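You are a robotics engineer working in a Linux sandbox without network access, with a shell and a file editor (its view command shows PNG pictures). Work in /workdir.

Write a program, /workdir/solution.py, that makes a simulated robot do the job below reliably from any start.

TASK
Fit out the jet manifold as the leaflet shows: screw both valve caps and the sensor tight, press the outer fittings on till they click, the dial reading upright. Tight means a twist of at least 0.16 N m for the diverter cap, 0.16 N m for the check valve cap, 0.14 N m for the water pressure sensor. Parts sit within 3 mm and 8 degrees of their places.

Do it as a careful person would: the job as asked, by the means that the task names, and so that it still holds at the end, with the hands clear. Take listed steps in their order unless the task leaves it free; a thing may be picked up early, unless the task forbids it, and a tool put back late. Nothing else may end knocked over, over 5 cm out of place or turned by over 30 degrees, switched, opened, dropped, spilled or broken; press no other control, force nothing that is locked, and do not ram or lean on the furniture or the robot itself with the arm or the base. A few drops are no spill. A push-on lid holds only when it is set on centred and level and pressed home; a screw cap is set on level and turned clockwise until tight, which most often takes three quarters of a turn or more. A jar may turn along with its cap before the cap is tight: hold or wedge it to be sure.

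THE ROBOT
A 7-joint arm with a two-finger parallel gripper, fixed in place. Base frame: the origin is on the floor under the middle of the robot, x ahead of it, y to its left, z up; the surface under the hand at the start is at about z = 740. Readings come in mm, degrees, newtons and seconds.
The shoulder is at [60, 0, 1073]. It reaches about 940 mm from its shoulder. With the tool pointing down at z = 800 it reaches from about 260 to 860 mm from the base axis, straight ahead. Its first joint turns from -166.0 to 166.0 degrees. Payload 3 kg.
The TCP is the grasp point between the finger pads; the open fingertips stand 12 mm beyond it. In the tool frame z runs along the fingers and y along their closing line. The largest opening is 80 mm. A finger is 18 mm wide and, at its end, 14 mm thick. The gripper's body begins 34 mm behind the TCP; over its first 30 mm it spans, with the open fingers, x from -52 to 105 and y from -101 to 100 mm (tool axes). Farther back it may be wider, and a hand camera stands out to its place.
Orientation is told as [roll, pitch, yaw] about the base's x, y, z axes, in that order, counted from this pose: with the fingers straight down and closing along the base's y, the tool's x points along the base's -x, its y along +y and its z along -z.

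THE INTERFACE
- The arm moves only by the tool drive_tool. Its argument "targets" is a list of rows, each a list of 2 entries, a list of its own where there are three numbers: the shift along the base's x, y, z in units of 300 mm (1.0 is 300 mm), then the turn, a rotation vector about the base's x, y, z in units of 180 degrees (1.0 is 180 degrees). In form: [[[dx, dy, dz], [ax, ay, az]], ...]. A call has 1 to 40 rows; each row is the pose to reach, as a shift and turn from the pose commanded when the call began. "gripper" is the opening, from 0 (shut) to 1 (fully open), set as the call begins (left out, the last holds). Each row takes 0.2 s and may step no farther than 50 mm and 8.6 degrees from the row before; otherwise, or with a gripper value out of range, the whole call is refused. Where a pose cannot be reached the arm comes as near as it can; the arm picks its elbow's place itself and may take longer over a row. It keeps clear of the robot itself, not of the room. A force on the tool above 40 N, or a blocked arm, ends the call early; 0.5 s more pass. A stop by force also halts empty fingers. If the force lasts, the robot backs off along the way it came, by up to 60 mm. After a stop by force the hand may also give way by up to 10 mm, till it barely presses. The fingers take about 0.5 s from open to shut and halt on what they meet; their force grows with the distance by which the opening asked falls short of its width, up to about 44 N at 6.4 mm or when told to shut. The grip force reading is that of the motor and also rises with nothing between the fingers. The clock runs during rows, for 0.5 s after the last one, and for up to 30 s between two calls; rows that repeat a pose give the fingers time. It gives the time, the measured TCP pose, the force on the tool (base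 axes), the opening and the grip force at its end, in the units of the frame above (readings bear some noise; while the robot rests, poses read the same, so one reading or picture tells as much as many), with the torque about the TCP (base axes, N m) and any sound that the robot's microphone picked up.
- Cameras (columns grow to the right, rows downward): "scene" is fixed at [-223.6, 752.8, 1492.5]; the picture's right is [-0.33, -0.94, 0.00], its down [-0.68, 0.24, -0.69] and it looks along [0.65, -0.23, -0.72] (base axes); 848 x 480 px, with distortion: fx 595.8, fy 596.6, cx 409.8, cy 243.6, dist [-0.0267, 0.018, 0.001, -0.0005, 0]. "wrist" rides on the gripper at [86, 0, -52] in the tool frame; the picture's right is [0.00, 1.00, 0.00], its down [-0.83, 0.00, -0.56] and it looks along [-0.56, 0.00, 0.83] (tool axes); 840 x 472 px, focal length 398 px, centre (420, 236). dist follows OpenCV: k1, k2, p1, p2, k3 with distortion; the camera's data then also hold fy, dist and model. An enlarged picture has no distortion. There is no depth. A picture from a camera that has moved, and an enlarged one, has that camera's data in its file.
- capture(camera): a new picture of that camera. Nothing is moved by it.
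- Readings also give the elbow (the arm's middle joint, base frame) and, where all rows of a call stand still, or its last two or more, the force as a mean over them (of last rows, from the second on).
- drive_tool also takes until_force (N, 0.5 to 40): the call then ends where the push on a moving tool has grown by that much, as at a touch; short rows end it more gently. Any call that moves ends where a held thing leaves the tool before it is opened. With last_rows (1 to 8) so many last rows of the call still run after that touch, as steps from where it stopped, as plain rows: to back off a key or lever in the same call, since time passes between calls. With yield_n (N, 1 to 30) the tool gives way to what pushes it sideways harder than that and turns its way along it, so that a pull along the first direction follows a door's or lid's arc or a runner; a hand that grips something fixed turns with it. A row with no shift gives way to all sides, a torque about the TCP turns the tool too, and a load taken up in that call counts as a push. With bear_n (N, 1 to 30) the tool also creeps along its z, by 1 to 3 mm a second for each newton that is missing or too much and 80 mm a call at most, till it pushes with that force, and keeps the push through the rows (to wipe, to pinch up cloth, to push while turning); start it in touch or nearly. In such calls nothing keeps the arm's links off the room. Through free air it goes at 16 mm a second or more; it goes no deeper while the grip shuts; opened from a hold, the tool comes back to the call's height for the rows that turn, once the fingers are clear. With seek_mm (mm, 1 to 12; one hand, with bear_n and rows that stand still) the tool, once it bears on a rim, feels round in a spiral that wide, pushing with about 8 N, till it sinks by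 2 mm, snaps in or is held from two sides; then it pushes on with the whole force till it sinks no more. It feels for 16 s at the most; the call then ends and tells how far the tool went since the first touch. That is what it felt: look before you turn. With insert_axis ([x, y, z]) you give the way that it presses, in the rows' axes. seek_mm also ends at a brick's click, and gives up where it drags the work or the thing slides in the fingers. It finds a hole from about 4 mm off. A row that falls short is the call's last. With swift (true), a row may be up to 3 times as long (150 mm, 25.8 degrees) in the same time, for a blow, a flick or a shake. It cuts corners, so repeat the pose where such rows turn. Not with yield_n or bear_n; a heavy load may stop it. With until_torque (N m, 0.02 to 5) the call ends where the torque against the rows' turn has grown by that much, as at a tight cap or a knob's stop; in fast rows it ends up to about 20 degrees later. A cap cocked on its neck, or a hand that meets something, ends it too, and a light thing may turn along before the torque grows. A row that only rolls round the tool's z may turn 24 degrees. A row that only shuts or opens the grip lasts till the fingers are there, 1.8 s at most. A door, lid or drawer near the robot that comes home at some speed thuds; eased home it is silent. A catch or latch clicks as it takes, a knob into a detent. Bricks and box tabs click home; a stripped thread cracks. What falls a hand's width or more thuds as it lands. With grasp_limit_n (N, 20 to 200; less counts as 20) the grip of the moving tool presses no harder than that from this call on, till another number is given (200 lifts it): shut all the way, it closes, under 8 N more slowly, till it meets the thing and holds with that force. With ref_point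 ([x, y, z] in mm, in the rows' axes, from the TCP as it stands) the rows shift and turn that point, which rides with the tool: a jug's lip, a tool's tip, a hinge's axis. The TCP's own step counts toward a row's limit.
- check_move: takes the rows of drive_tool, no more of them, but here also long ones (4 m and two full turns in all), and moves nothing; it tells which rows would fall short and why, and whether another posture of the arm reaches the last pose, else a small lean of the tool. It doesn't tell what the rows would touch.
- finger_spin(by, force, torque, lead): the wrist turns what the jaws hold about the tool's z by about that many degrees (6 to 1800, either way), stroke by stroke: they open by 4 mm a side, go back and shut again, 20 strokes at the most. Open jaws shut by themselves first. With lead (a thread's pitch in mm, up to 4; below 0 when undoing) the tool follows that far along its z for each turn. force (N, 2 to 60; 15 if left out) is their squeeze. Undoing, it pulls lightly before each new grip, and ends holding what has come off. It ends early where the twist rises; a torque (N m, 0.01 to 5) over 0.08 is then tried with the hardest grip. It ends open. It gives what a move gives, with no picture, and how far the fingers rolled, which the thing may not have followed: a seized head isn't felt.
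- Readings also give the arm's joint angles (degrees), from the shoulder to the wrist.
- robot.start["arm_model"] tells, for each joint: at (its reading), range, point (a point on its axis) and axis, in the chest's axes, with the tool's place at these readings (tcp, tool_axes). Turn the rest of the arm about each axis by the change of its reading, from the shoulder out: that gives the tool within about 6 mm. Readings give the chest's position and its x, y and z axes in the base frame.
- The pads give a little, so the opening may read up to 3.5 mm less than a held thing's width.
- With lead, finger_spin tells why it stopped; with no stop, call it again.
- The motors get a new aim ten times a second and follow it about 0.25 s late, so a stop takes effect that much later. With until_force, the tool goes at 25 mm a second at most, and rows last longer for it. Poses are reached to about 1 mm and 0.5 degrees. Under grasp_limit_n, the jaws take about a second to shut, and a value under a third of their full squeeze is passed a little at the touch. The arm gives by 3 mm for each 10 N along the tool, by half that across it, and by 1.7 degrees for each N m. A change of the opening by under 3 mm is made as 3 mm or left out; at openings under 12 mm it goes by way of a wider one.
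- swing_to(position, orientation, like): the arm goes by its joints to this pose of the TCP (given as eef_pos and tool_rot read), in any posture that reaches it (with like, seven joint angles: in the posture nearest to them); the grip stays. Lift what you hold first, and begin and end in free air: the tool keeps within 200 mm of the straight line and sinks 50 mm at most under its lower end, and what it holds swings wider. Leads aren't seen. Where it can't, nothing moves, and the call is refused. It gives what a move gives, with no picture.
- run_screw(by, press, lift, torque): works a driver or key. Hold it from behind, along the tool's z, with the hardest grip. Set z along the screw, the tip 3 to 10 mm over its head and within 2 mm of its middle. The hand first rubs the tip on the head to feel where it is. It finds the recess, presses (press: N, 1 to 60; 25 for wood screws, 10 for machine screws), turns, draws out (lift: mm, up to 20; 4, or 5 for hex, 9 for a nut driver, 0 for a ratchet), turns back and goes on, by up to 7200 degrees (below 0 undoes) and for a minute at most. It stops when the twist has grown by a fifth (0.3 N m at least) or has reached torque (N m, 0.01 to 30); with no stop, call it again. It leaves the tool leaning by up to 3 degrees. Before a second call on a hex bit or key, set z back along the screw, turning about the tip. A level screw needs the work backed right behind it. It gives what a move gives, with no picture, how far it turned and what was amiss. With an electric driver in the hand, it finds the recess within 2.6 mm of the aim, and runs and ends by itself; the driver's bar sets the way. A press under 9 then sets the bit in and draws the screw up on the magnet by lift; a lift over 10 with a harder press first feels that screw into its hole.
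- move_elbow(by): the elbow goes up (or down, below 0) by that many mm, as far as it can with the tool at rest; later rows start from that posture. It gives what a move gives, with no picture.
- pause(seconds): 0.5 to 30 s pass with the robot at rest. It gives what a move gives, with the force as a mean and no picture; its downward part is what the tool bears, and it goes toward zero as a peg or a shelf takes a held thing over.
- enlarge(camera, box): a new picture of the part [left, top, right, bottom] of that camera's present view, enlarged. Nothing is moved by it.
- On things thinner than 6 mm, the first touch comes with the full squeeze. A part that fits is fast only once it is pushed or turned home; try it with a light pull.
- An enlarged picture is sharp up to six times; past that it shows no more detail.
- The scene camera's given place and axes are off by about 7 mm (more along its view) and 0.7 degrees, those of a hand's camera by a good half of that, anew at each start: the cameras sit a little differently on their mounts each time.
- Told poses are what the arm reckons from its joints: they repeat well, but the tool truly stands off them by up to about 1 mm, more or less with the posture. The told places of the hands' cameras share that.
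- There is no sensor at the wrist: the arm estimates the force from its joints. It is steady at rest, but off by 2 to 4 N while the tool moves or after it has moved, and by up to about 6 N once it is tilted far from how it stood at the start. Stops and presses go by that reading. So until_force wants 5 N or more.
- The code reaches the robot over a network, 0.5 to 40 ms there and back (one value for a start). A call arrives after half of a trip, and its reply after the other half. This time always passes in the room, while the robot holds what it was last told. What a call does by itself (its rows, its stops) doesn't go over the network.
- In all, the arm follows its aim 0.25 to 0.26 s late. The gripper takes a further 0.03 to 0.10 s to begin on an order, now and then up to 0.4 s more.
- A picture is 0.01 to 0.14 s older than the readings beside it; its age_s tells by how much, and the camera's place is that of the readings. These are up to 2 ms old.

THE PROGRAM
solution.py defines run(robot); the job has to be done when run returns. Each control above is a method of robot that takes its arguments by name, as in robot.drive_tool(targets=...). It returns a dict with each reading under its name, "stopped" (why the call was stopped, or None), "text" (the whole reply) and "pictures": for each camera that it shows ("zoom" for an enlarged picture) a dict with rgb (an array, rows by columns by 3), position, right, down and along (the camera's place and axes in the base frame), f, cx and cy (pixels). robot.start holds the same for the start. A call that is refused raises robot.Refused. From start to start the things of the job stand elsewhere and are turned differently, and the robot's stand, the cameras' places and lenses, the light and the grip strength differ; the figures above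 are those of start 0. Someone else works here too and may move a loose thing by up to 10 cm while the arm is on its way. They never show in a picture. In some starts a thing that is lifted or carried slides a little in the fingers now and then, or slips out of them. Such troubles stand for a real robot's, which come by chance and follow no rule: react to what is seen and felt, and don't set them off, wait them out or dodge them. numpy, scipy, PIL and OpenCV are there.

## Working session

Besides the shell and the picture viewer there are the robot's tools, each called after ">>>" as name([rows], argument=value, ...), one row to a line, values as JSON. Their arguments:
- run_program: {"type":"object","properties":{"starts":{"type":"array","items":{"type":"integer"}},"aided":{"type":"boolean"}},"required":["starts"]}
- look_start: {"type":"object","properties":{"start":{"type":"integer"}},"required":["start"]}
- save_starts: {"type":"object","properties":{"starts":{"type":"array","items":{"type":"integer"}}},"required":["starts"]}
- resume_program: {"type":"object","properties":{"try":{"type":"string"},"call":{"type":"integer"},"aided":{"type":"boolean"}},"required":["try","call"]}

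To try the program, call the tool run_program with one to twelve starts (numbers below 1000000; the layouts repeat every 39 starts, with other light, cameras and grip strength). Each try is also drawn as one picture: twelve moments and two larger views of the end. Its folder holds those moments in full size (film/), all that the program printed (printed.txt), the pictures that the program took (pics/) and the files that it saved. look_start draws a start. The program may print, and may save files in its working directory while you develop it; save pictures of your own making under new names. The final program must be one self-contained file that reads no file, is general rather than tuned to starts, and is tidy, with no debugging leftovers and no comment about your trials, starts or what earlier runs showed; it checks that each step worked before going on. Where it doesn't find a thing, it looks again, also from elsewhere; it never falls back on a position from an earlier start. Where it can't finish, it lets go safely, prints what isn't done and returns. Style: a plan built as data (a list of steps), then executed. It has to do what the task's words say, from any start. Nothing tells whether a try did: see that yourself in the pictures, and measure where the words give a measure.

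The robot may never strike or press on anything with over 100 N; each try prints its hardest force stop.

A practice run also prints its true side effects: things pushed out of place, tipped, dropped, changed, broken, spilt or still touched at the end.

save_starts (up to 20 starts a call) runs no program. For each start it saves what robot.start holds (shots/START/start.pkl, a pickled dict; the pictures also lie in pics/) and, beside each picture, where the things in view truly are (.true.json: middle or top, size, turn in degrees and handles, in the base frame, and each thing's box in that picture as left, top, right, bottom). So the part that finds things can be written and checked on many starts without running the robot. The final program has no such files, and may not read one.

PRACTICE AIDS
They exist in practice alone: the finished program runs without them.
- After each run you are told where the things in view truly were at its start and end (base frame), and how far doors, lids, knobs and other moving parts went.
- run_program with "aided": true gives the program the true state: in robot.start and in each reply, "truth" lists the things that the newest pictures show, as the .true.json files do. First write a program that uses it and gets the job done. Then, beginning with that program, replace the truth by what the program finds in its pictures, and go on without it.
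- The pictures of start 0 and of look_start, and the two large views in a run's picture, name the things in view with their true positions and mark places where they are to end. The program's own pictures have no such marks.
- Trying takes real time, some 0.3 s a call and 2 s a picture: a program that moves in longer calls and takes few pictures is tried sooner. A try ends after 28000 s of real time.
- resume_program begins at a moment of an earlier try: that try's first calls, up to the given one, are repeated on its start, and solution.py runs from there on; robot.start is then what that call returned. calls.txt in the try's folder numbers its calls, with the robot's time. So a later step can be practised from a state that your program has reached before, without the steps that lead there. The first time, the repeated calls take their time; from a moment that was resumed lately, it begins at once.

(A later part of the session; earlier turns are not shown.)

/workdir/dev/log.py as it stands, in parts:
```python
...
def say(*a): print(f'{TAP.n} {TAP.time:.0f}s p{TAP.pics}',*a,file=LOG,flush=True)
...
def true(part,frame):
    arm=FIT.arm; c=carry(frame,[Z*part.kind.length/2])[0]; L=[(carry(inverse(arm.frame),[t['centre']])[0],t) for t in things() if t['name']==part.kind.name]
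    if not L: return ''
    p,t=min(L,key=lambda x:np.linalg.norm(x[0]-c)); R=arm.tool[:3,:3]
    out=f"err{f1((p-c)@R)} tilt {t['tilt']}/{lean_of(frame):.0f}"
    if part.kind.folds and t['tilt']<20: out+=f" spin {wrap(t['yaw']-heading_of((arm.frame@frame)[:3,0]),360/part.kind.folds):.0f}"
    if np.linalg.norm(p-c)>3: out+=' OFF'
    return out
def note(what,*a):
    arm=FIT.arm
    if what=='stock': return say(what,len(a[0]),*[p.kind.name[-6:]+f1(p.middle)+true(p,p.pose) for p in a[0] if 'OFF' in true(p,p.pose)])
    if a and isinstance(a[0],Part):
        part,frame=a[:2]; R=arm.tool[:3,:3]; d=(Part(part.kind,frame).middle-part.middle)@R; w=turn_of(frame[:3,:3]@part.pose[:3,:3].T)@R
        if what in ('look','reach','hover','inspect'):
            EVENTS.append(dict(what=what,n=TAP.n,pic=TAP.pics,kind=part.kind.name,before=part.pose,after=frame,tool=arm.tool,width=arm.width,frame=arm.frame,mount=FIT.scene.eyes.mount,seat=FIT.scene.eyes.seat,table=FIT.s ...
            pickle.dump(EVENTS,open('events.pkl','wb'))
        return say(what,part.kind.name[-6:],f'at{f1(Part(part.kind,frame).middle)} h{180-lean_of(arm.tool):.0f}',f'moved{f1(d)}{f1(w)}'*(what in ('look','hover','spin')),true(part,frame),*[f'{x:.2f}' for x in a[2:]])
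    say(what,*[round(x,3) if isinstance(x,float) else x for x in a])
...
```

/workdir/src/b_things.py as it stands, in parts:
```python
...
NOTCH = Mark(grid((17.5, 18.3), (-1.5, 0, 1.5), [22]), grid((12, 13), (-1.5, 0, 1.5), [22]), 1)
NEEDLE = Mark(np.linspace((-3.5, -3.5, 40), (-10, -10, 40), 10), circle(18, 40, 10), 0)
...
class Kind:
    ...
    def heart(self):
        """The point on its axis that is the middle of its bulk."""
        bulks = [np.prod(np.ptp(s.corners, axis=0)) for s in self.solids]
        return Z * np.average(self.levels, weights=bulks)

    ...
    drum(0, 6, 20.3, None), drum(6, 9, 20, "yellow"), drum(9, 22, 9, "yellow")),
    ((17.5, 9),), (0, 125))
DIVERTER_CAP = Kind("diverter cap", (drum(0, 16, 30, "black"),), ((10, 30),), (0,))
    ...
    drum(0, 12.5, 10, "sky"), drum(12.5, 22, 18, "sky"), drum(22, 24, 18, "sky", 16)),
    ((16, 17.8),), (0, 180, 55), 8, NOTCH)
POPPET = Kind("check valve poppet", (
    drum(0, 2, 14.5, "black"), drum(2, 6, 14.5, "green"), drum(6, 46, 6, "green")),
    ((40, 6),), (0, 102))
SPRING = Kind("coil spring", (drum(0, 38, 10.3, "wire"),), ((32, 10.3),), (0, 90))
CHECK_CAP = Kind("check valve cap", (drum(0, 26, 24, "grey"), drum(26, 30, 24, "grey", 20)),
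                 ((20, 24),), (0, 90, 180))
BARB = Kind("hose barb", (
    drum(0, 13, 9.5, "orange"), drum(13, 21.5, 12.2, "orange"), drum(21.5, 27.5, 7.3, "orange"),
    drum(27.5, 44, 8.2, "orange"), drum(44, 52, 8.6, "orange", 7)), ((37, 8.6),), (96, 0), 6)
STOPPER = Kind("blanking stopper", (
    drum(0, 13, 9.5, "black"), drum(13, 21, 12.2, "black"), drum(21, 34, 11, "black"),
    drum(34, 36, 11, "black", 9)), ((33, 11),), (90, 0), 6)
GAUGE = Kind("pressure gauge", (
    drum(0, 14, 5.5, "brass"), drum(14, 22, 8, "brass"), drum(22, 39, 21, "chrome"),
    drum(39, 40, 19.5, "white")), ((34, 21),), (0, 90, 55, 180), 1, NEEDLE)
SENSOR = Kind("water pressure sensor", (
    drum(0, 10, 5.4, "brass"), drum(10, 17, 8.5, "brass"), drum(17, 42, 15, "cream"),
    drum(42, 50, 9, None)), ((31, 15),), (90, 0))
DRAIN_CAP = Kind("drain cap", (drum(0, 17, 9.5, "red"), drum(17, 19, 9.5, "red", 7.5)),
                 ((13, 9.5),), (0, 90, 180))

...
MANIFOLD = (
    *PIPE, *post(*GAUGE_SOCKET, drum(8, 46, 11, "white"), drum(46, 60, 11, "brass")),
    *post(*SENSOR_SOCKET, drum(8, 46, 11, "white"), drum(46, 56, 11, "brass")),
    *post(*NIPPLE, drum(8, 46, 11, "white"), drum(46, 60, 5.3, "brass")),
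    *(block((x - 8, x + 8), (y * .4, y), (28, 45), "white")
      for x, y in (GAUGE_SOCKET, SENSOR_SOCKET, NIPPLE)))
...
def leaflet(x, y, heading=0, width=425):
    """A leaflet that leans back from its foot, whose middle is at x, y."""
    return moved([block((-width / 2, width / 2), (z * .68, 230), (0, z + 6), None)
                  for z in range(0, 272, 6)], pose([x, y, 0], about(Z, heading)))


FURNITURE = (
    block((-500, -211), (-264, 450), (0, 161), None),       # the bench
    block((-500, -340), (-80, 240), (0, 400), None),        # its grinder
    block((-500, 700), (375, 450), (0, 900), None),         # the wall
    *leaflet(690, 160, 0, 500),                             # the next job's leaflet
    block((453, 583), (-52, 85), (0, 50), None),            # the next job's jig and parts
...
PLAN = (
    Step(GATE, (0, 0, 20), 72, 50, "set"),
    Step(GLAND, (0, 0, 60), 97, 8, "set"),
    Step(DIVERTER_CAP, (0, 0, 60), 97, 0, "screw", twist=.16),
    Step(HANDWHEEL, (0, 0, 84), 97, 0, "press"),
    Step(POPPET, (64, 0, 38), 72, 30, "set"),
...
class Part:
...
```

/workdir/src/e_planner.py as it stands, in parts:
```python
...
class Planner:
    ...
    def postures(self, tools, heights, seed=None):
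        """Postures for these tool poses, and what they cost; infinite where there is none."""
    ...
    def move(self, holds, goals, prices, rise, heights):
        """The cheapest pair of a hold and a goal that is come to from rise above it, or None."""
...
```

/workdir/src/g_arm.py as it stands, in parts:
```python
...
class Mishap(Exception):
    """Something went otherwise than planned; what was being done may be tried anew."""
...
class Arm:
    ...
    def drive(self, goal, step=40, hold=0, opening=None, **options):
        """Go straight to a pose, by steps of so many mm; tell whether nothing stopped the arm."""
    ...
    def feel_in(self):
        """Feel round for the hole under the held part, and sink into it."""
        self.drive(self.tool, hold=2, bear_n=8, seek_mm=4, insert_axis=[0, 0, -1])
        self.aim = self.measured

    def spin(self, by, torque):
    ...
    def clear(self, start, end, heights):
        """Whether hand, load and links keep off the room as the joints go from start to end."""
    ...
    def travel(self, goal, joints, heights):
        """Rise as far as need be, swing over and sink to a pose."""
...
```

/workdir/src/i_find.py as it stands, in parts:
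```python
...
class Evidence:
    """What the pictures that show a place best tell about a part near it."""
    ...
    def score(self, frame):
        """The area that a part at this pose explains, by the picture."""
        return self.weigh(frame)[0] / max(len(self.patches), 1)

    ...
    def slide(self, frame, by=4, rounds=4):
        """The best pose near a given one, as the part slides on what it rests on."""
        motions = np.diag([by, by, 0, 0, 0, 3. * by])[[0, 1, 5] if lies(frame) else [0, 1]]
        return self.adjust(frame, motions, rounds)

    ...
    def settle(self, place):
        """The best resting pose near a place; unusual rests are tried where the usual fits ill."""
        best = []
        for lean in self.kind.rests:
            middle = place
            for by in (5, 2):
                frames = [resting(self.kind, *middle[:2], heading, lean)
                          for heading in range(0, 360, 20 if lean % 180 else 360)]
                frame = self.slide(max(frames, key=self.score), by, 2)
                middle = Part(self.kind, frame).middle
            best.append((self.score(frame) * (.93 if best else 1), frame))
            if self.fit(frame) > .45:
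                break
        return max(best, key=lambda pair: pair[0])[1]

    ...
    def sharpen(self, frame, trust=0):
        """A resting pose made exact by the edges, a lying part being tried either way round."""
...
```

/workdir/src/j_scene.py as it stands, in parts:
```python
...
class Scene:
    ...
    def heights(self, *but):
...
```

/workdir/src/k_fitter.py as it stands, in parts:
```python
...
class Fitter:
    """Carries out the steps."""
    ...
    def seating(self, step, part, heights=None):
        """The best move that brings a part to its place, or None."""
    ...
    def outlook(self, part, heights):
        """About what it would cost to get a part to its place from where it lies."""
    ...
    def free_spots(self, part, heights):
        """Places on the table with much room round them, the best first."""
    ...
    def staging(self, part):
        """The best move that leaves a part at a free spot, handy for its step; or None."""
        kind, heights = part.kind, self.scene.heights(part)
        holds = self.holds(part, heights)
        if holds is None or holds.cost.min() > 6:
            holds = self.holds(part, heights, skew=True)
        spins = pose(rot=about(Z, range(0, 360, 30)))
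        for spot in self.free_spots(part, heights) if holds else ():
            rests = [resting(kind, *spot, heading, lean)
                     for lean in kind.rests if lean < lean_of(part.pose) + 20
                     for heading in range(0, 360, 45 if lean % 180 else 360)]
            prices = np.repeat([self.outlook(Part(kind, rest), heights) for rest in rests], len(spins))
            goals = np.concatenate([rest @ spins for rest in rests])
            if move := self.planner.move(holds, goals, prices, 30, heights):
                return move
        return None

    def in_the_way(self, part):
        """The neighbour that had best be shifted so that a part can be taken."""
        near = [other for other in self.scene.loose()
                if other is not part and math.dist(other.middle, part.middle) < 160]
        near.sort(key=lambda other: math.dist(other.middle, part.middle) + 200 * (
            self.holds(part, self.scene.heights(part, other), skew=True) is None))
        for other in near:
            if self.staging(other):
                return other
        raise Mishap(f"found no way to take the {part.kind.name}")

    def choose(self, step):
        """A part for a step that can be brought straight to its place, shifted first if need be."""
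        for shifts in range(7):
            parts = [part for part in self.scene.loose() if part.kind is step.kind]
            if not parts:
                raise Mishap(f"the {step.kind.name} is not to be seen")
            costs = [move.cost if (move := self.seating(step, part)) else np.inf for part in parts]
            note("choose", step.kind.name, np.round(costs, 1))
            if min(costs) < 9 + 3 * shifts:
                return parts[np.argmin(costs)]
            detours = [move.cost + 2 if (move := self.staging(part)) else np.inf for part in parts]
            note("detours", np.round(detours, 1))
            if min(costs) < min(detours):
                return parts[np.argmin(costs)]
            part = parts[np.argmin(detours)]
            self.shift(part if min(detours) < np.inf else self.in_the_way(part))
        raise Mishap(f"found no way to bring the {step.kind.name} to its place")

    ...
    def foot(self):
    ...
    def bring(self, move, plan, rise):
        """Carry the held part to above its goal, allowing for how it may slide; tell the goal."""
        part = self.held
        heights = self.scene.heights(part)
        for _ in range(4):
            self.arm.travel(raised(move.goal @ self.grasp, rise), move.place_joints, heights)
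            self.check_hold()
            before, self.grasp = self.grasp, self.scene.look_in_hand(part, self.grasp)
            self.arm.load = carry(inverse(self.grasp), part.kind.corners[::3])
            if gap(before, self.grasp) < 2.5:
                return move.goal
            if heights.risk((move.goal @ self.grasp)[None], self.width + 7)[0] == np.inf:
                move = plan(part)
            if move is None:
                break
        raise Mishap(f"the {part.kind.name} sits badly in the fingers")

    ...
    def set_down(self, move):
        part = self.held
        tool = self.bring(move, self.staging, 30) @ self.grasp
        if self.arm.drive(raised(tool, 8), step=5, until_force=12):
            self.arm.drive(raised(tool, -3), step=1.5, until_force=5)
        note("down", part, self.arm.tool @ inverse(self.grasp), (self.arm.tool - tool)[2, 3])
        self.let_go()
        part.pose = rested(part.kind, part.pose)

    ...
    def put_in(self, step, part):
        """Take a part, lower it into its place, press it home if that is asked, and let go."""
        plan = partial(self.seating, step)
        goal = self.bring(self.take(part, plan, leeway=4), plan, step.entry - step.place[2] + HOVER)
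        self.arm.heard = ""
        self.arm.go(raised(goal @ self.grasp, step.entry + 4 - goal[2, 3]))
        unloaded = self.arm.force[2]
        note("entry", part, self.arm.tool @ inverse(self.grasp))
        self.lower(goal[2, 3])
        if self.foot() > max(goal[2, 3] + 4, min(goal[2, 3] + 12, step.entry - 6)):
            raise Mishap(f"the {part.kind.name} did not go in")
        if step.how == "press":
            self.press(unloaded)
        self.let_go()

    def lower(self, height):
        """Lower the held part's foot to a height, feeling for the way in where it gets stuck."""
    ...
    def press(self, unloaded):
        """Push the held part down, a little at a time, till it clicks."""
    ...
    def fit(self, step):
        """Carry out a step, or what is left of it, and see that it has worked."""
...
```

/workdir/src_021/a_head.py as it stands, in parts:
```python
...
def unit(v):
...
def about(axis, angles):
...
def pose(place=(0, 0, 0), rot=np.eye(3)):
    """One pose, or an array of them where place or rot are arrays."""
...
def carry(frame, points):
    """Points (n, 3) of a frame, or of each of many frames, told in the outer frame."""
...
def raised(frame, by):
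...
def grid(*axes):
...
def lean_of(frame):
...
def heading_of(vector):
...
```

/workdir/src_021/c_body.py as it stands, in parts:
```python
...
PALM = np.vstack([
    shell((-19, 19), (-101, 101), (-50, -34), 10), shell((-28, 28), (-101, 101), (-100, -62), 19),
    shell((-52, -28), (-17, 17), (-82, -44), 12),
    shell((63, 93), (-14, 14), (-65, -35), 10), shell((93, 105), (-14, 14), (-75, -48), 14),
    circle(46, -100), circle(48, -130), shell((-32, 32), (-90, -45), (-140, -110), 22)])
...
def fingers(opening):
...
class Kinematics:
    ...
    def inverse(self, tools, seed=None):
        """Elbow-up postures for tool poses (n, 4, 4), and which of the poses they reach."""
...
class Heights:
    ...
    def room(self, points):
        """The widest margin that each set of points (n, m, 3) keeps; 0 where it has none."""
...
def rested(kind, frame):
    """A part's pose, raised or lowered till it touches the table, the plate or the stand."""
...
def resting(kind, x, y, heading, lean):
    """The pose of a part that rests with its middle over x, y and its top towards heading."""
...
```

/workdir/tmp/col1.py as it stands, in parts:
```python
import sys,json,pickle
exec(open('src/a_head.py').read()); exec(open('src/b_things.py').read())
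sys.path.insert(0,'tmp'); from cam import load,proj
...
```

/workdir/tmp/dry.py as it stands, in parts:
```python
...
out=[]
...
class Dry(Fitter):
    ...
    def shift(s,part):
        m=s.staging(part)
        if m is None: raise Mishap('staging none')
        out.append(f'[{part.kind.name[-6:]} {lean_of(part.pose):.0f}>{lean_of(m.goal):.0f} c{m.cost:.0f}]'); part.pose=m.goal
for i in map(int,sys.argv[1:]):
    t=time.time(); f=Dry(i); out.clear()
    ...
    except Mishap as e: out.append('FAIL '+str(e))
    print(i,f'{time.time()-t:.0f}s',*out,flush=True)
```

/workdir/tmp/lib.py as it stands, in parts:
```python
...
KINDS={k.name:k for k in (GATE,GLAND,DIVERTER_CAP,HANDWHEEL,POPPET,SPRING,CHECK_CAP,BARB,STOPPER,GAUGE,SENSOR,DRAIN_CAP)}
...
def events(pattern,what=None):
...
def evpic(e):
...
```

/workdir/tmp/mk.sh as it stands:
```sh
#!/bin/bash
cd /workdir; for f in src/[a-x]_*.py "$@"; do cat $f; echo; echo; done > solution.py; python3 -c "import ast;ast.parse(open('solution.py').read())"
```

View /workdir/tmp/o.png

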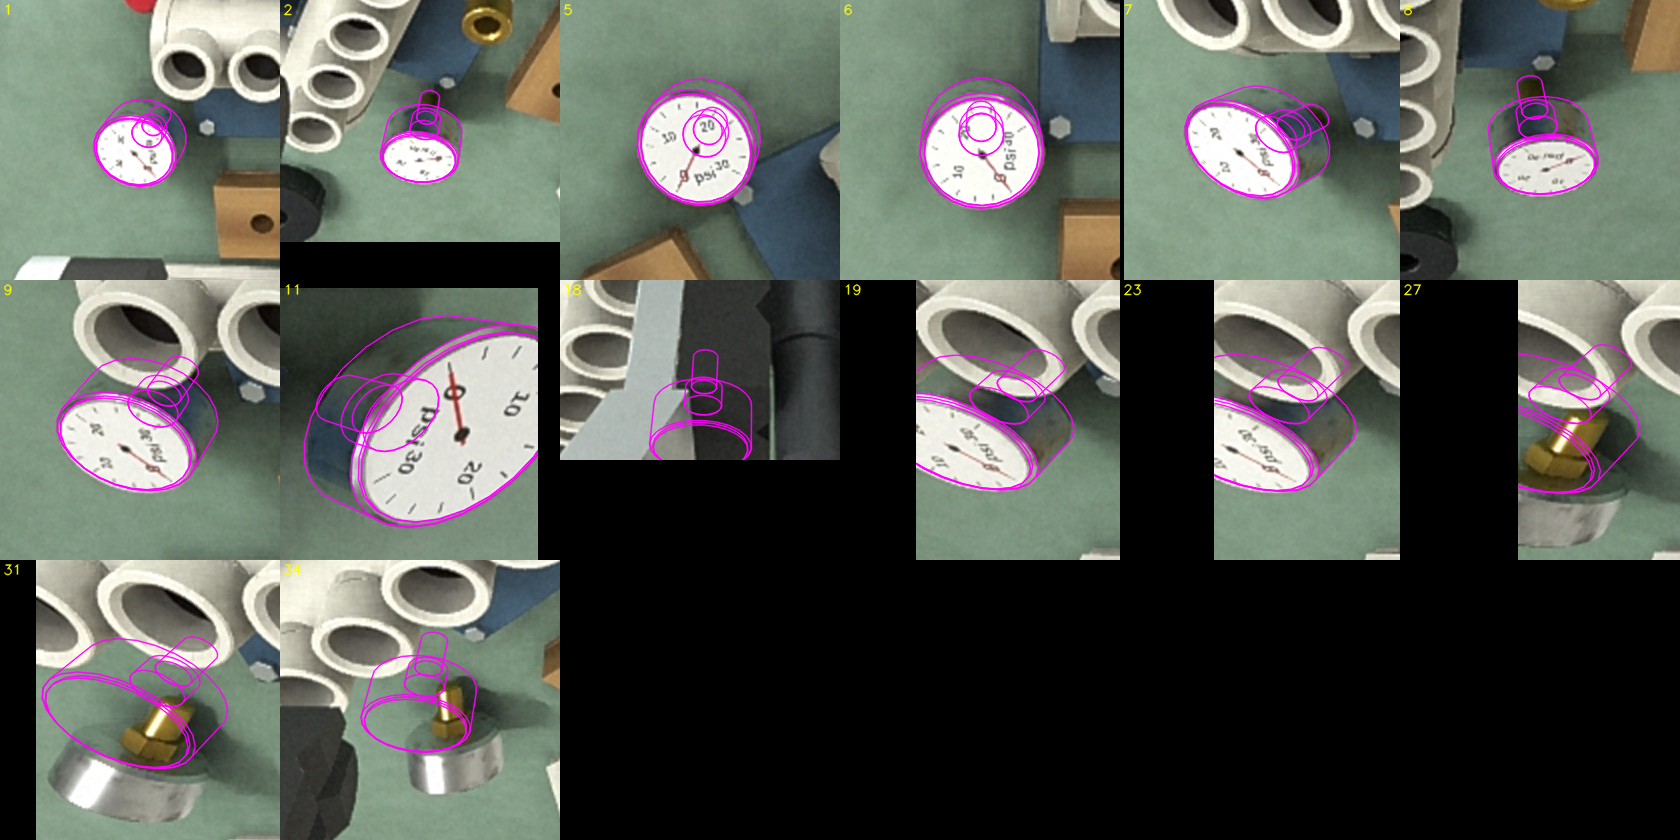

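```bash
cd /workdir; awk '$1>=100 && $1<=150' runs/022_start15/log.txt | cut -c1-170 | grep -v spun; cat > tmp/v11.py <<'E'
exec(open('/workdir/tmp/lib.py').read())
from scipy.spatial import cKDTree
for e in events('022_start15'):
    if 23<=e['pic']<=27:
        g=[f for k,f in e['others'] if 'gauge' in k][0]; T=cKDTree(carry(g,GAUGE.skin)); h=carry(e['tool'],np.vstack([fingers(e['width']),PALM])); d,_=T.query(h)
        print(e['tag'],e['what'],e['tool'][:3,3].round(),e['tool'][:3,0].round(2),d.min().round(1),np.vstack([fingers(e['width']),PALM])[d.argmin()].round())
E
python3 tmp/v11.py; grep -n "" runs/022_start15/calls.txt | sed -n '100,118p' | cut -c1-200
```

```text
103 173s p23 inspect  gland at(-0.0 0.0 67.4) h6  err(0.6 -0.3 0.4) tilt 0/0 0.51 0.56 0.39
103 173s p23 choose diverter cap [0.4]
107 178s p24 look er cap at(374.5 7.1 8.0) h0 moved(-0.2 0.0 0.0)(0.0 0.0 0.0) err(-0.6 -0.6 -0.0) tilt 0/0 0.60 0.45
111 182s p25 reach er cap at(374.6 7.2 8.0) h0  err(-0.5 -0.6 -0.0) tilt 0/0 0.60 0.37
112 184s p25 shut er cap at(374.6 7.2 8.0) h0  err(0.2 0.1 -0.0) tilt 0/0 60.60 60.00
118 191s p26 slid 0.15284868 0.15284868 [-0.2  0.6  0.   0. ]
118 191s p26 hover er cap at(-0.1 0.1 123.6) h0 moved(-0.2 0.0 -0.2)(0.0 0.3 -0.0) err(0.2 0.2 -0.4) tilt 0/0 0.49
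119 192s p26 entry er cap at(-0.1 0.1 109.1) h0  err(0.2 0.2 -0.9) tilt 0/0
120 196s p26 touch er cap at(0.4 -0.5 74.0) h0  err(0.1 0.0 -0.0) tilt 0/0 65.96 66.00 0.00
123 199s p26 stroke 210 60 3.8
022.15:103 inspect [  1. -19. 162.] [ 0.   -0.99 -0.11] 213.5 [ -19. -101.  -34.]
022.15:107 look [375.   7.  86.] [-1. -0. -0.] 87.5 [ 93.  14. -35.]
022.15:111 reach [374.   7.  16.] [-1. -0. -0.] 33.7 [ 93.  14. -35.]
022.15:118 hover [ -1.  -0. 132.] [-0.86 -0.5   0.  ] 229.0 [-52. -17. -44.]
022.15:155 inspect [  0. -19. 155.] [ 0.   -0.99 -0.1 ] 207.7 [ -19. -101.  -34.]
100:100 170.2 s drive_tool
101:101 171.7 s swing_to
102:102 172.7 s pause
103:103 172.7 s capture
104:104 175.2 s drive_tool
105:105 177.3 s swing_to
106:106 178.3 s pause
107:107 178.4 s capture
108:108 179.4 s drive_tool
109:109 181.4 s drive_tool
110:110 182.4 s pause
111:111 182.4 s capture
112:112 184.3 s drive_tool
113:113 185.2 s drive_tool
114:114 186.5 s drive_tool
115:115 188.8 s swing_to
116:116 190.3 s drive_tool
117:117 191.3 s pause
118:118 191.4 s capture
```

```bash
cd /workdir; cat > tmp/v10.py <<'E'
exec(open('/workdir/tmp/lib.py').read())
E=list(events('022_start15'))
e=dict(E[-1]); P=[]
for k in range(64,71): e['pic']=k; e['width']=80; P.append(evpic(e))
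known=[*MANIFOLD,*FURNITURE,*leaflet(81,167)]
place=np.array([-68,-296,15.]); ev=Evidence(P,POPPET,place,known)
for lean in POPPET.rests:
    middle=place
    for by in (5,2):
        frames=[resting(POPPET,*middle[:2],h,lean) for h in range(0,360,20 if lean%180 else 360)]
        frame=ev.slide(max(frames,key=ev.score),by,2); middle=Part(POPPET,frame).middle
        print(lean,middle.round(),heading_of(frame[:3,2]).round(),ev.score(frame),ev.fit(frame))
f,pl=ev.sharpen(frame); print(pl,ev.fit(f),Part(POPPET,f).middle.round(),heading_of(f[:3,2]).round())
E
python3 tmp/v10.py
```

```text
0 [ -73. -296.   15.] 0.0 -48.38339352190519 -0.09404879093509623
0 [ -71. -295.   15.] 0.0 -46.08728493573333 -0.08539420773195272
102 [ -71. -298.   12.] 48.0 -9.586848767260186 -0.016908458001238576
102 [ -70. -297.   12.] 46.0 -4.706762529501077 -0.008234361238523254
0.5063785101551929 0.41285116419822293 [ -61. -289.   12.] -135.0
```

```bash
cd /workdir; python3 - <<'E'
def sub(f,a,b,n=1):
    s=open(f).read(); assert s.count(a)>=1,(f,a); assert n==0 or s.count(a)==n,(f,a,s.count(a)); open(f,'w').write(s.replace(a,b))
def between(f,a,b,new):
    s=open(f).read(); i=s.index(a); j=s.index(b,i) if b else len(s); open(f,'w').write(s[:i]+new+s[j:])
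B='src/b_things.py'
sub(B,'((17.5, 9),), (0, 125))','((17.5, 9), (5, 20.3)), (0, 127))')
sub(B,'((16, 17.8),), (0, 180, 55), 8, NOTCH)','((16, 17.8), (7, 10)), (0, 180, 55, 90), 8, NOTCH)')
sub(B,'((40, 6),), (0, 102))','((40, 6), (24, 6)), (0, 102))')
sub(B,'((32, 10.3),), (0, 90))','((32, 10.3), (20, 10.3)), (0, 90))')
sub(B,'((20, 24),), (0, 90, 180))','((20, 24), (12, 24)), (0, 90, 180))')
sub(B,'((34, 21),), (0, 90, 55, 180), 1, NEEDLE)','((34, 21), (27, 21)), (0, 90, 55, 180), 1, NEEDLE)')
sub(B,'((13, 9.5),), (0, 90, 180))','((13, 9.5), (7, 9.5)), (0, 90, 180))')
sub(B,'((33, 11),), (90, 0), 6)','((33, 11), (7, 9.5)), (90, 0, 180), 6)')
open('src/c_body.py','a').write('''

def tips_into(kind, rest):
    """Leans beyond a rest at which a part may be let go, and will safely tip back into it."""
    leans = rest + np.arange(0, 49, 12)
    tops = -(carry(pose(rot=about(Y, leans)), kind.corners - kind.heart)[..., 2]).min(1)
    return leans[1:-1][np.cumprod(np.diff(tops) > .2)[1:] > 0]


def settled(kind, frame):
    """The pose that a part tips into when it is let go on the table."""
    points, lean = carry(frame, kind.corners), lean_of(frame)
    pivot = pose(points[points[:, 2].argmin()], about(Z, heading_of(frame[:3, 2])))
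    tip = pose(rot=about(Y, min((rest - lean for rest in kind.rests), key=abs)))
    return rested(kind, pivot @ tip @ inverse(pivot) @ frame)
''')
F='src/k_fitter.py'
between(F,'        spins = pose(rot=about(Z, range(0, 360, 30)))','    def in_the_way(','''        spins, lean = pose(rot=about(Z, range(0, 360, 30))), lean_of(part.pose)
        for spot in self.free_spots(part, heights) if holds else ():
            goals, prices = [], []
            for rest in (rest for rest in kind.rests if rest < lean + 20):
                for heading in range(0, 360, 45):
                    if heading == 0 or rest % 180:
                        price = self.outlook(Part(kind, resting(kind, *spot, heading, rest)), heights)
                    for loose in (rest, *(tips_into(kind, rest) if rest < lean - 20 else ())):
                        goals.append(resting(kind, *spot, heading, loose) @ spins)
                        prices.append(price + (loose > rest) * 3 + (loose - rest) / 8)
            if move := self.planner.move(holds, np.concatenate(goals), np.repeat(prices, len(spins)),
                                         30, heights):
                return move
        return None

''')
sub(F,'part.pose = rested(part.kind, part.pose)','part.pose = settled(part.kind, part.pose)')
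sub(F,'''        if step.how == "press":
            self.press(unloaded)
''','''        if step.how == "press":
            self.press(unloaded)
        if step.how == "set" and self.foot() < goal[2, 3] - 3:
            self.arm.drive(raised(self.arm.tool, goal[2, 3] - self.foot()))
''')
sub('src/g_arm.py','''        """Feel round for the hole under the held part, and sink into it."""
        self.drive(self.tool, hold=2, bear_n=8, seek_mm=4, insert_axis=[0, 0, -1])
        self.aim = self.measured
''','''        """Feel round for a hole under the held part and sink into it; else go back to the middle."""
        start = self.tool
        found = not self.drive(start, hold=2, bear_n=8, seek_mm=4, insert_axis=[0, 0, -1])
        self.aim = self.measured
        if not found:
            self.drive(raised(start, (self.tool - start)[2, 3] + 1), step=3)
''')
sub('src/i_find.py','''            for by in (5, 2):
                frames = [resting(self.kind, *middle[:2], heading, lean)
                          for heading in range(0, 360, 20 if lean % 180 else 360)]
''','''            for by, shifts in ((5, (-9, 0, 9)), (2, (0,))):
                frames = [resting(self.kind, *(middle + about(Z, heading) @ X * shift)[:2], heading, lean)
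                          for heading, shift in (grid(range(0, 360, 20), shifts) if lean % 180 else [(0, 0)])]
''')
E
cat > tmp/fallen.py <<'E'
src=open('/workdir/tmp/dry.py').read().split('for i in map')[0]; exec(src.replace('part.pose=m.goal','part.pose=settled(part.kind,m.goal)'))
i=int(sys.argv[1]); rng=np.random.default_rng(i); names=sys.argv[2:]
for n,step in enumerate(PLAN):
    k=step.kind
    if k is BARB or k is SENSOR or names and not any(x in k.name for x in names): continue
    for lean in k.rests:
        if lean==0 or k is STOPPER and lean==90: continue
        f=Dry(i); out.clear(); t=time.time()
        for s in PLAN[:n]:
            p=next(p for p in f.scene.loose() if p.kind is s.kind); p.pose=pose(s.place); p.fitted=True
        part=next(p for p in f.scene.loose() if p.kind is k); H=f.scene.heights(part)
        while True:
            part.pose=resting(k,rng.uniform(-150,330),rng.uniform(-250,110),rng.uniform(0,360),lean)
            if H.room(carry(part.pose,k.skin)[None]+Z*2.5)[0]>0: break
        at=part.middle[:2].round()
        try: part=f.choose(step); m=f.seating(step,part); out.append(f'seat {m.cost:.0f}/h{180-lean_of(m.goal@m.grasp):.0f}')
        except Mishap as e: out.append('FAIL '+str(e))
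        print(i,k.name[-8:],lean,at,f'{time.time()-t:.0f}s',*out,flush=True)
E
python3 - <<'E'
exec(open('/workdir/tmp/lib.py').read())
for k in KINDS.values(): print(k.name,k.heart[2].round(1),{r:tips_into(k,r).tolist() for r in k.rests if r<180})
E
python3 tmp/fallen.py 14 > tmp/f0.txt 2>&1 & python3 tmp/fallen.py 3 > tmp/f1.txt 2>&1; wait; cat tmp/f0.txt tmp/f1.txt | cut -c1-200
```

```text
diverter gate 21.7 {0: [12, 24], 90: [102, 114, 126]}
stem gland 6.9 {0: [12, 24, 36], 127: []}
diverter cap 8.0 {0: [12, 24, 36]}
valve handwheel 15.2 {0: [12, 24], 55: [67], 90: []}
check valve poppet 15.3 {0: [12, 24], 102: [114, 126, 138]}
coil spring 19.0 {0: [12], 90: [102, 114, 126]}
check valve cap 15.0 {0: [12, 24, 36], 90: [102]}
hose barb 23.6 {96: [108, 120, 132], 0: [12]}
blanking stopper 19.0 {90: [102, 114, 126], 0: [12]}
pressure gauge 29.0 {0: [], 90: [102], 55: []}
water pressure sensor 28.9 {90: [102, 114, 126], 0: []}
drain cap 9.5 {0: [12, 24], 90: [102, 114]}
14 ter gate 90 [  93. -168.] 18s [r gate 90>0 c7] seat 2/h6
14 em gland 127 [ 316. -142.] 88s [ gland 127>127 c33] [ gland 127>127 c32] [ gland 127>127 c32] [ gland 127>127 c32] [ gland 127>127 c32] [ gland 127>127 c32] [ gland 127>127 c32] FAIL found no way t
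14 andwheel 180 [278. -51.] 120s [dwheel 180>180 c43] [dwheel 180>180 c42] [dwheel 180>180 c42] [dwheel 180>180 c42] [dwheel 180>180 c42] [dwheel 180>180 c42] [dwheel 180>180 c42] FAIL found no way to
14 andwheel 55 [ 171. -239.] 1s seat 6/h45
14 andwheel 90 [ 268. -193.] 9s seat 10/h57
14 e poppet 102 [215.  82.] 24s [poppet 102>102 c30] [poppet 102>24 c13] seat 3/h0
14 l spring 90 [181. 109.] 10s [spring 90>90 c15] seat 12/h39
14 alve cap 90 [  56. -233.] 1s seat 6/h54
14 alve cap 180 [-114.   32.] 18s [ve cap 180>102 c15] seat 5/h54
14  stopper 180 [-47.  91.] 13s [topper 180>126 c20] seat 4/h51
14 re gauge 90 [ 281. -198.] 31s [ gauge 90>55 c3] seat 2/h21
14 re gauge 55 [ -77. -231.] 17s [ gauge 55>55 c1] seat 1/h21
14 re gauge 180 [-148. -197.] 62s [ gauge 180>102 c36] [ gauge 90>55 c3] seat 2/h21
14 rain cap 90 [ -39. -137.] 7s [in cap 90>90 c8] seat 8/h48
14 rain cap 180 [219. -84.] 8s [in cap 180>114 c21] seat 8/h48
3 ter gate 90 [-109. -165.] 17s [r gate 90>0 c9] seat 2/h6
3 em gland 127 [  80. -192.] 85s [ gland 127>127 c33] [ gland 127>127 c32] [ gland 127>127 c32] [ gland 127>127 c32] [ gland 127>127 c32] [ gland 127>127 c32] [ gland 127>127 c32] FAIL found no way to
3 andwheel 180 [ 309. -148.] 115s [dwheel 180>180 c42] [dwheel 180>180 c42] [dwheel 180>180 c42] [dwheel 180>180 c42] [dwheel 180>180 c42] [dwheel 180>180 c42] [dwheel 180>180 c42] FAIL found no way t
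3 andwheel 55 [ 184. -145.] 1s seat 6/h51
3 andwheel 90 [ 317. -143.] 1s seat 7/h57
3 e poppet 102 [278. -39.] 24s [poppet 102>102 c28] [poppet 102>24 c13] seat 3/h0
3 l spring 90 [ 221. -239.] 10s [spring 90>90 c12] seat 12/h39
3 alve cap 90 [  30. -217.] 1s seat 7/h42
3 alve cap 180 [ 297. -175.] 19s [ve cap 180>90 c12] seat 6/h57
3  stopper 180 [-45.  49.] 15s [topper 180>126 c24] seat 4/h48
3 re gauge 90 [214.  66.] 32s [ gauge 90>55 c4] seat 2/h12
3 re gauge 55 [ 258. -108.] 18s [ gauge 55>55 c2] seat 2/h12
3 re gauge 180 [-80.   1.] 1s FAIL found no way to take the pressure gauge
3 rain cap 90 [ 268. -151.] 4s seat 12/h39
3 rain cap 180 [ 258. -189.] 12s [in cap 180>114 c19] seat 10/h39
```

```bash
cd /workdir; python3 - <<'E'
def between(f,a,b,new):
    s=open(f).read(); i=s.index(a); j=s.index(b,i) if b else len(s); open(f,'w').write(s[:i]+new+s[j:])
between('src/c_body.py','def tips_into(','def settled(','''def tips_into(kind, rest):
    """Leans beyond a rest at which a part may be let go, and will safely tip back into it."""
    leans = rest + np.arange(0, 70, 2)
    heights = -carry(pose(rot=about(Y, leans)), kind.corners - kind.heart)[..., 2].min(1)
    brink = leans[3 + np.argmin([*np.diff(heights[3:]) > 0, False])]
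    return np.arange(min(brink - 9, rest + 54), rest + 5, -14)


''')
E
python3 - <<'E'
exec(open('/workdir/tmp/lib.py').read())
for k in KINDS.values(): print(k.name,k.heart[2].round(1),{r:tips_into(k,r).tolist() for r in k.rests if r<180})
E
sed -i 's/for shifts in range(7):/for shifts in range(6):/' src/k_fitter.py
python3 tmp/fallen.py 14 gland wheel poppet > tmp/f0.txt 2>&1 & python3 tmp/fallen.py 3 gland wheel gauge > tmp/f1.txt 2>&1; wait; cat tmp/f0.txt tmp/f1.txt | cut -c1-200
```

```text
Traceback (most recent call last):
  File "/workdir/tmp/fallen.py", line 1, in <module>
    src=open('/workdir/tmp/dry.py').read().split('for i in map')[0]; exec(src.replace('part.pose=m.goal','part.pose=settled(part.kind,m.goal)'))
                                                                     ~~~~^^^^^^^^^^^^^^^^^^^^^^^^^^^^^^^^^^^^^^^^^^^^^^^^^^^^^^^^^^^^^^^^^^^^^^^
  File "<string>", line 1, in <module>
  File "<string>", line 2, in <module>
  File "/workdir/src/c_body.py", line 147
    brink = leans[3 + np.argmin([*np.diff(heights[3:]) > 0, False])]
                                                       ^
SyntaxError: invalid syntax
Traceback (most recent call last):
  File "/workdir/tmp/fallen.py", line 1, in <module>
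    src=open('/workdir/tmp/dry.py').read().split('for i in map')[0]; exec(src.replace('part.pose=m.goal','part.pose=settled(part.kind,m.goal)'))
                                                                     ~~~~^^^^^^^^^^^^^^^^^^^^^^^^^^^^^^^^^^^^^^^^^^^^^^^^^^^^^^^^^^^^^^^^^^^^^^^
  File "<string>", line 1, in <module>
  File "<string>", line 2, in <module>
  File "/workdir/src/c_body.py", line 147
    brink = leans[3 + np.argmin([*np.diff(heights[3:]) > 0, False])]
                                                       ^
SyntaxError: invalid syntaxTraceback (most recent call last):
  File "<stdin>", line 1, in <module>
  File "<string>", line 2, in <module>
  File "/workdir/src/c_body.py", line 147
    brink = leans[3 + np.argmin([*np.diff(heights[3:]) > 0, False])]
                                                       ^
SyntaxError: invalid syntax
```

```bash
cd /workdir; sed -i 's/np.argmin(\[\*np.diff(heights\[3:\]) > 0, False\])/np.argmin(np.append(np.diff(heights[3:]) > 0, False))/' src/c_body.py
python3 - <<'E'
exec(open('/workdir/tmp/lib.py').read())
for k in KINDS.values(): print(k.name,k.heart[2].round(1),{r:tips_into(k,r).tolist() for r in k.rests if r<180})
E
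python3 tmp/fallen.py 14 gland wheel poppet > tmp/f0.txt 2>&1 & python3 tmp/fallen.py 3 gland wheel gauge > tmp/f1.txt 2>&1; wait; cat tmp/f0.txt tmp/f1.txt | cut -c1-200
```

```text
diverter gate 21.7 {0: [35, 21, 7], 90: [144, 130, 116, 102]}
stem gland 6.9 {0: [54, 40, 26, 12], 127: [140]}
diverter cap 8.0 {0: [54, 40, 26, 12]}
valve handwheel 15.2 {0: [25, 11], 55: [72], 90: [101]}
check valve poppet 15.3 {0: [35, 21, 7], 102: [156, 142, 128, 114]}
coil spring 19.0 {0: [19], 90: [143, 129, 115, 101]}
check valve cap 15.0 {0: [49, 35, 21, 7], 90: [105]}
hose barb 23.6 {96: [150, 136, 122, 108], 0: [13]}
blanking stopper 19.0 {90: [143, 129, 115, 101], 0: [17]}
pressure gauge 29.0 {0: [], 90: [107], 55: [62]}
water pressure sensor 28.9 {90: [144, 130, 116, 102], 0: []}
drain cap 9.5 {0: [35, 21, 7], 90: [119, 105]}
14 em gland 127 [ 249. -120.] 14s [ gland 127>54 c19] seat 3/h6
14 andwheel 180 [263. -19.] 18s [dwheel 180>101 c14] seat 4/h45
14 andwheel 55 [  93. -168.] 1s seat 2/h48
14 andwheel 90 [ 316. -142.] 1s seat 6/h54
14 e poppet 102 [278. -51.] 22s [poppet 102>102 c29] [poppet 102>21 c13] seat 3/h0
3 em gland 127 [-109. -165.] 14s [ gland 127>54 c22] seat 3/h6
3 andwheel 180 [  80. -192.] 18s [dwheel 180>101 c13] seat 4/h39
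3 andwheel 55 [ 309. -148.] 1s seat 3/h45
3 andwheel 90 [ 184. -145.] 17s [dwheel 90>55 c5] seat 2/h27
3 re gauge 90 [ 317. -143.] 29s [ gauge 90>55 c4] seat 2/h12
3 re gauge 55 [278. -39.] 17s [ gauge 55>55 c3] seat 2/h12
3 re gauge 180 [ 221. -239.] 58s [ gauge 180>107 c31] [ gauge 90>55 c3] seat 4/h9
```

```bash
cd /workdir; python3 - <<'E'
def sub(f,a,b,n=1):
    s=open(f).read(); assert s.count(a)>=1,(f,a); assert n==0 or s.count(a)==n,(f,a,s.count(a)); open(f,'w').write(s.replace(a,b))
def between(f,a,b,new):
    s=open(f).read(); i=s.index(a); j=s.index(b,i) if b else len(s); open(f,'w').write(s[:i]+new+s[j:])
between('src/c_body.py','def settled(',None,'''def settled(kind, frame, goal):
    """The pose that a part tips into when it is let go on the table, about as goal has it."""
    rest = max(rest for rest in kind.rests if rest < lean_of(goal) + 1)
    points = carry(frame, kind.corners)
    pivot = pose(points[points[:, 2].argmin()], about(Z, heading_of(frame[:3, 2])))
    return rested(kind, pivot @ pose(rot=about(Y, rest - lean_of(frame))) @ inverse(pivot) @ frame)
''')
F='src/k_fitter.py'
sub(F,'''        part = self.held
        tool = self.bring(move, self.staging, 30) @ self.grasp
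''','''        part, goal = self.held, self.bring(move, self.staging, 30)
        tool = goal @ self.grasp
''')
sub(F,'settled(part.kind, part.pose)','settled(part.kind, part.pose, goal)')
sub('tmp/fallen.py','settled(part.kind,m.goal)','settled(part.kind,m.goal,m.goal)')
E
cat > dev/drop.py <<'E'
real_bring=Fitter.bring; DROPPED=set(); RNG=None
def bring(s,move,plan,rise):
    global RNG
    if RNG is None: RNG=np.random.default_rng(int(abs(s.arm.robot.start['eef_pos'][0])*10)+int(abs(s.arm.frame[1,3])*100))
    kind=s.held.kind
    if rise!=30 and kind not in DROPPED and kind not in (BARB,SENSOR,DIVERTER_CAP):
        DROPPED.add(kind)
        if RNG.random()<.6:
            heights=s.scene.heights(s.held); goal=raised(move.goal@s.grasp,rise); a=s.arm.tool[:3,3]; b=goal[:3,3].copy()
            here=a+(b-a)*RNG.uniform(.3,.85); here[2]=max(b[2],150); start=pose(here,goal[:3,:3])
            j,c=s.planner.postures(start[None],heights,move.place_joints)
            if np.isfinite(c[0]):
                s.arm.travel(start,j[0],heights)
                s.arm.drive(pose(unit((b-a)*(1,1,0))*60)@start,step=20,opening=s.width+10)
                say('DROP',kind.name,here.round()); s.arm.rest(); raise Mishap('dropped on purpose')
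    return real_bring(s,move,plan,rise)
Fitter.bring=bring
E
python3 - <<'E'
s=open('/workdir/dev/log.py').read()
s=s.replace("""if 'OFF' in true(p,p.pose)])""","""if 'OFF' in true(p,p.pose) or p.kind not in (BARB,SENSOR,STOPPER) and lean_of(p.pose)>20 or 'TILT' in true(p,p.pose)])""")
s=s.replace("""    if np.linalg.norm(p-c)>3: out+=' OFF'
""","""    if np.linalg.norm(p-c)>3: out+=' OFF'
    if abs(t['tilt']-lean_of(frame))>12: out+=' TILT'
""")
open('/workdir/dev/log.py','w').write(s)
E
tmp/mk.sh dev/log.py dev/drop.py
```

```text
(no output)
```

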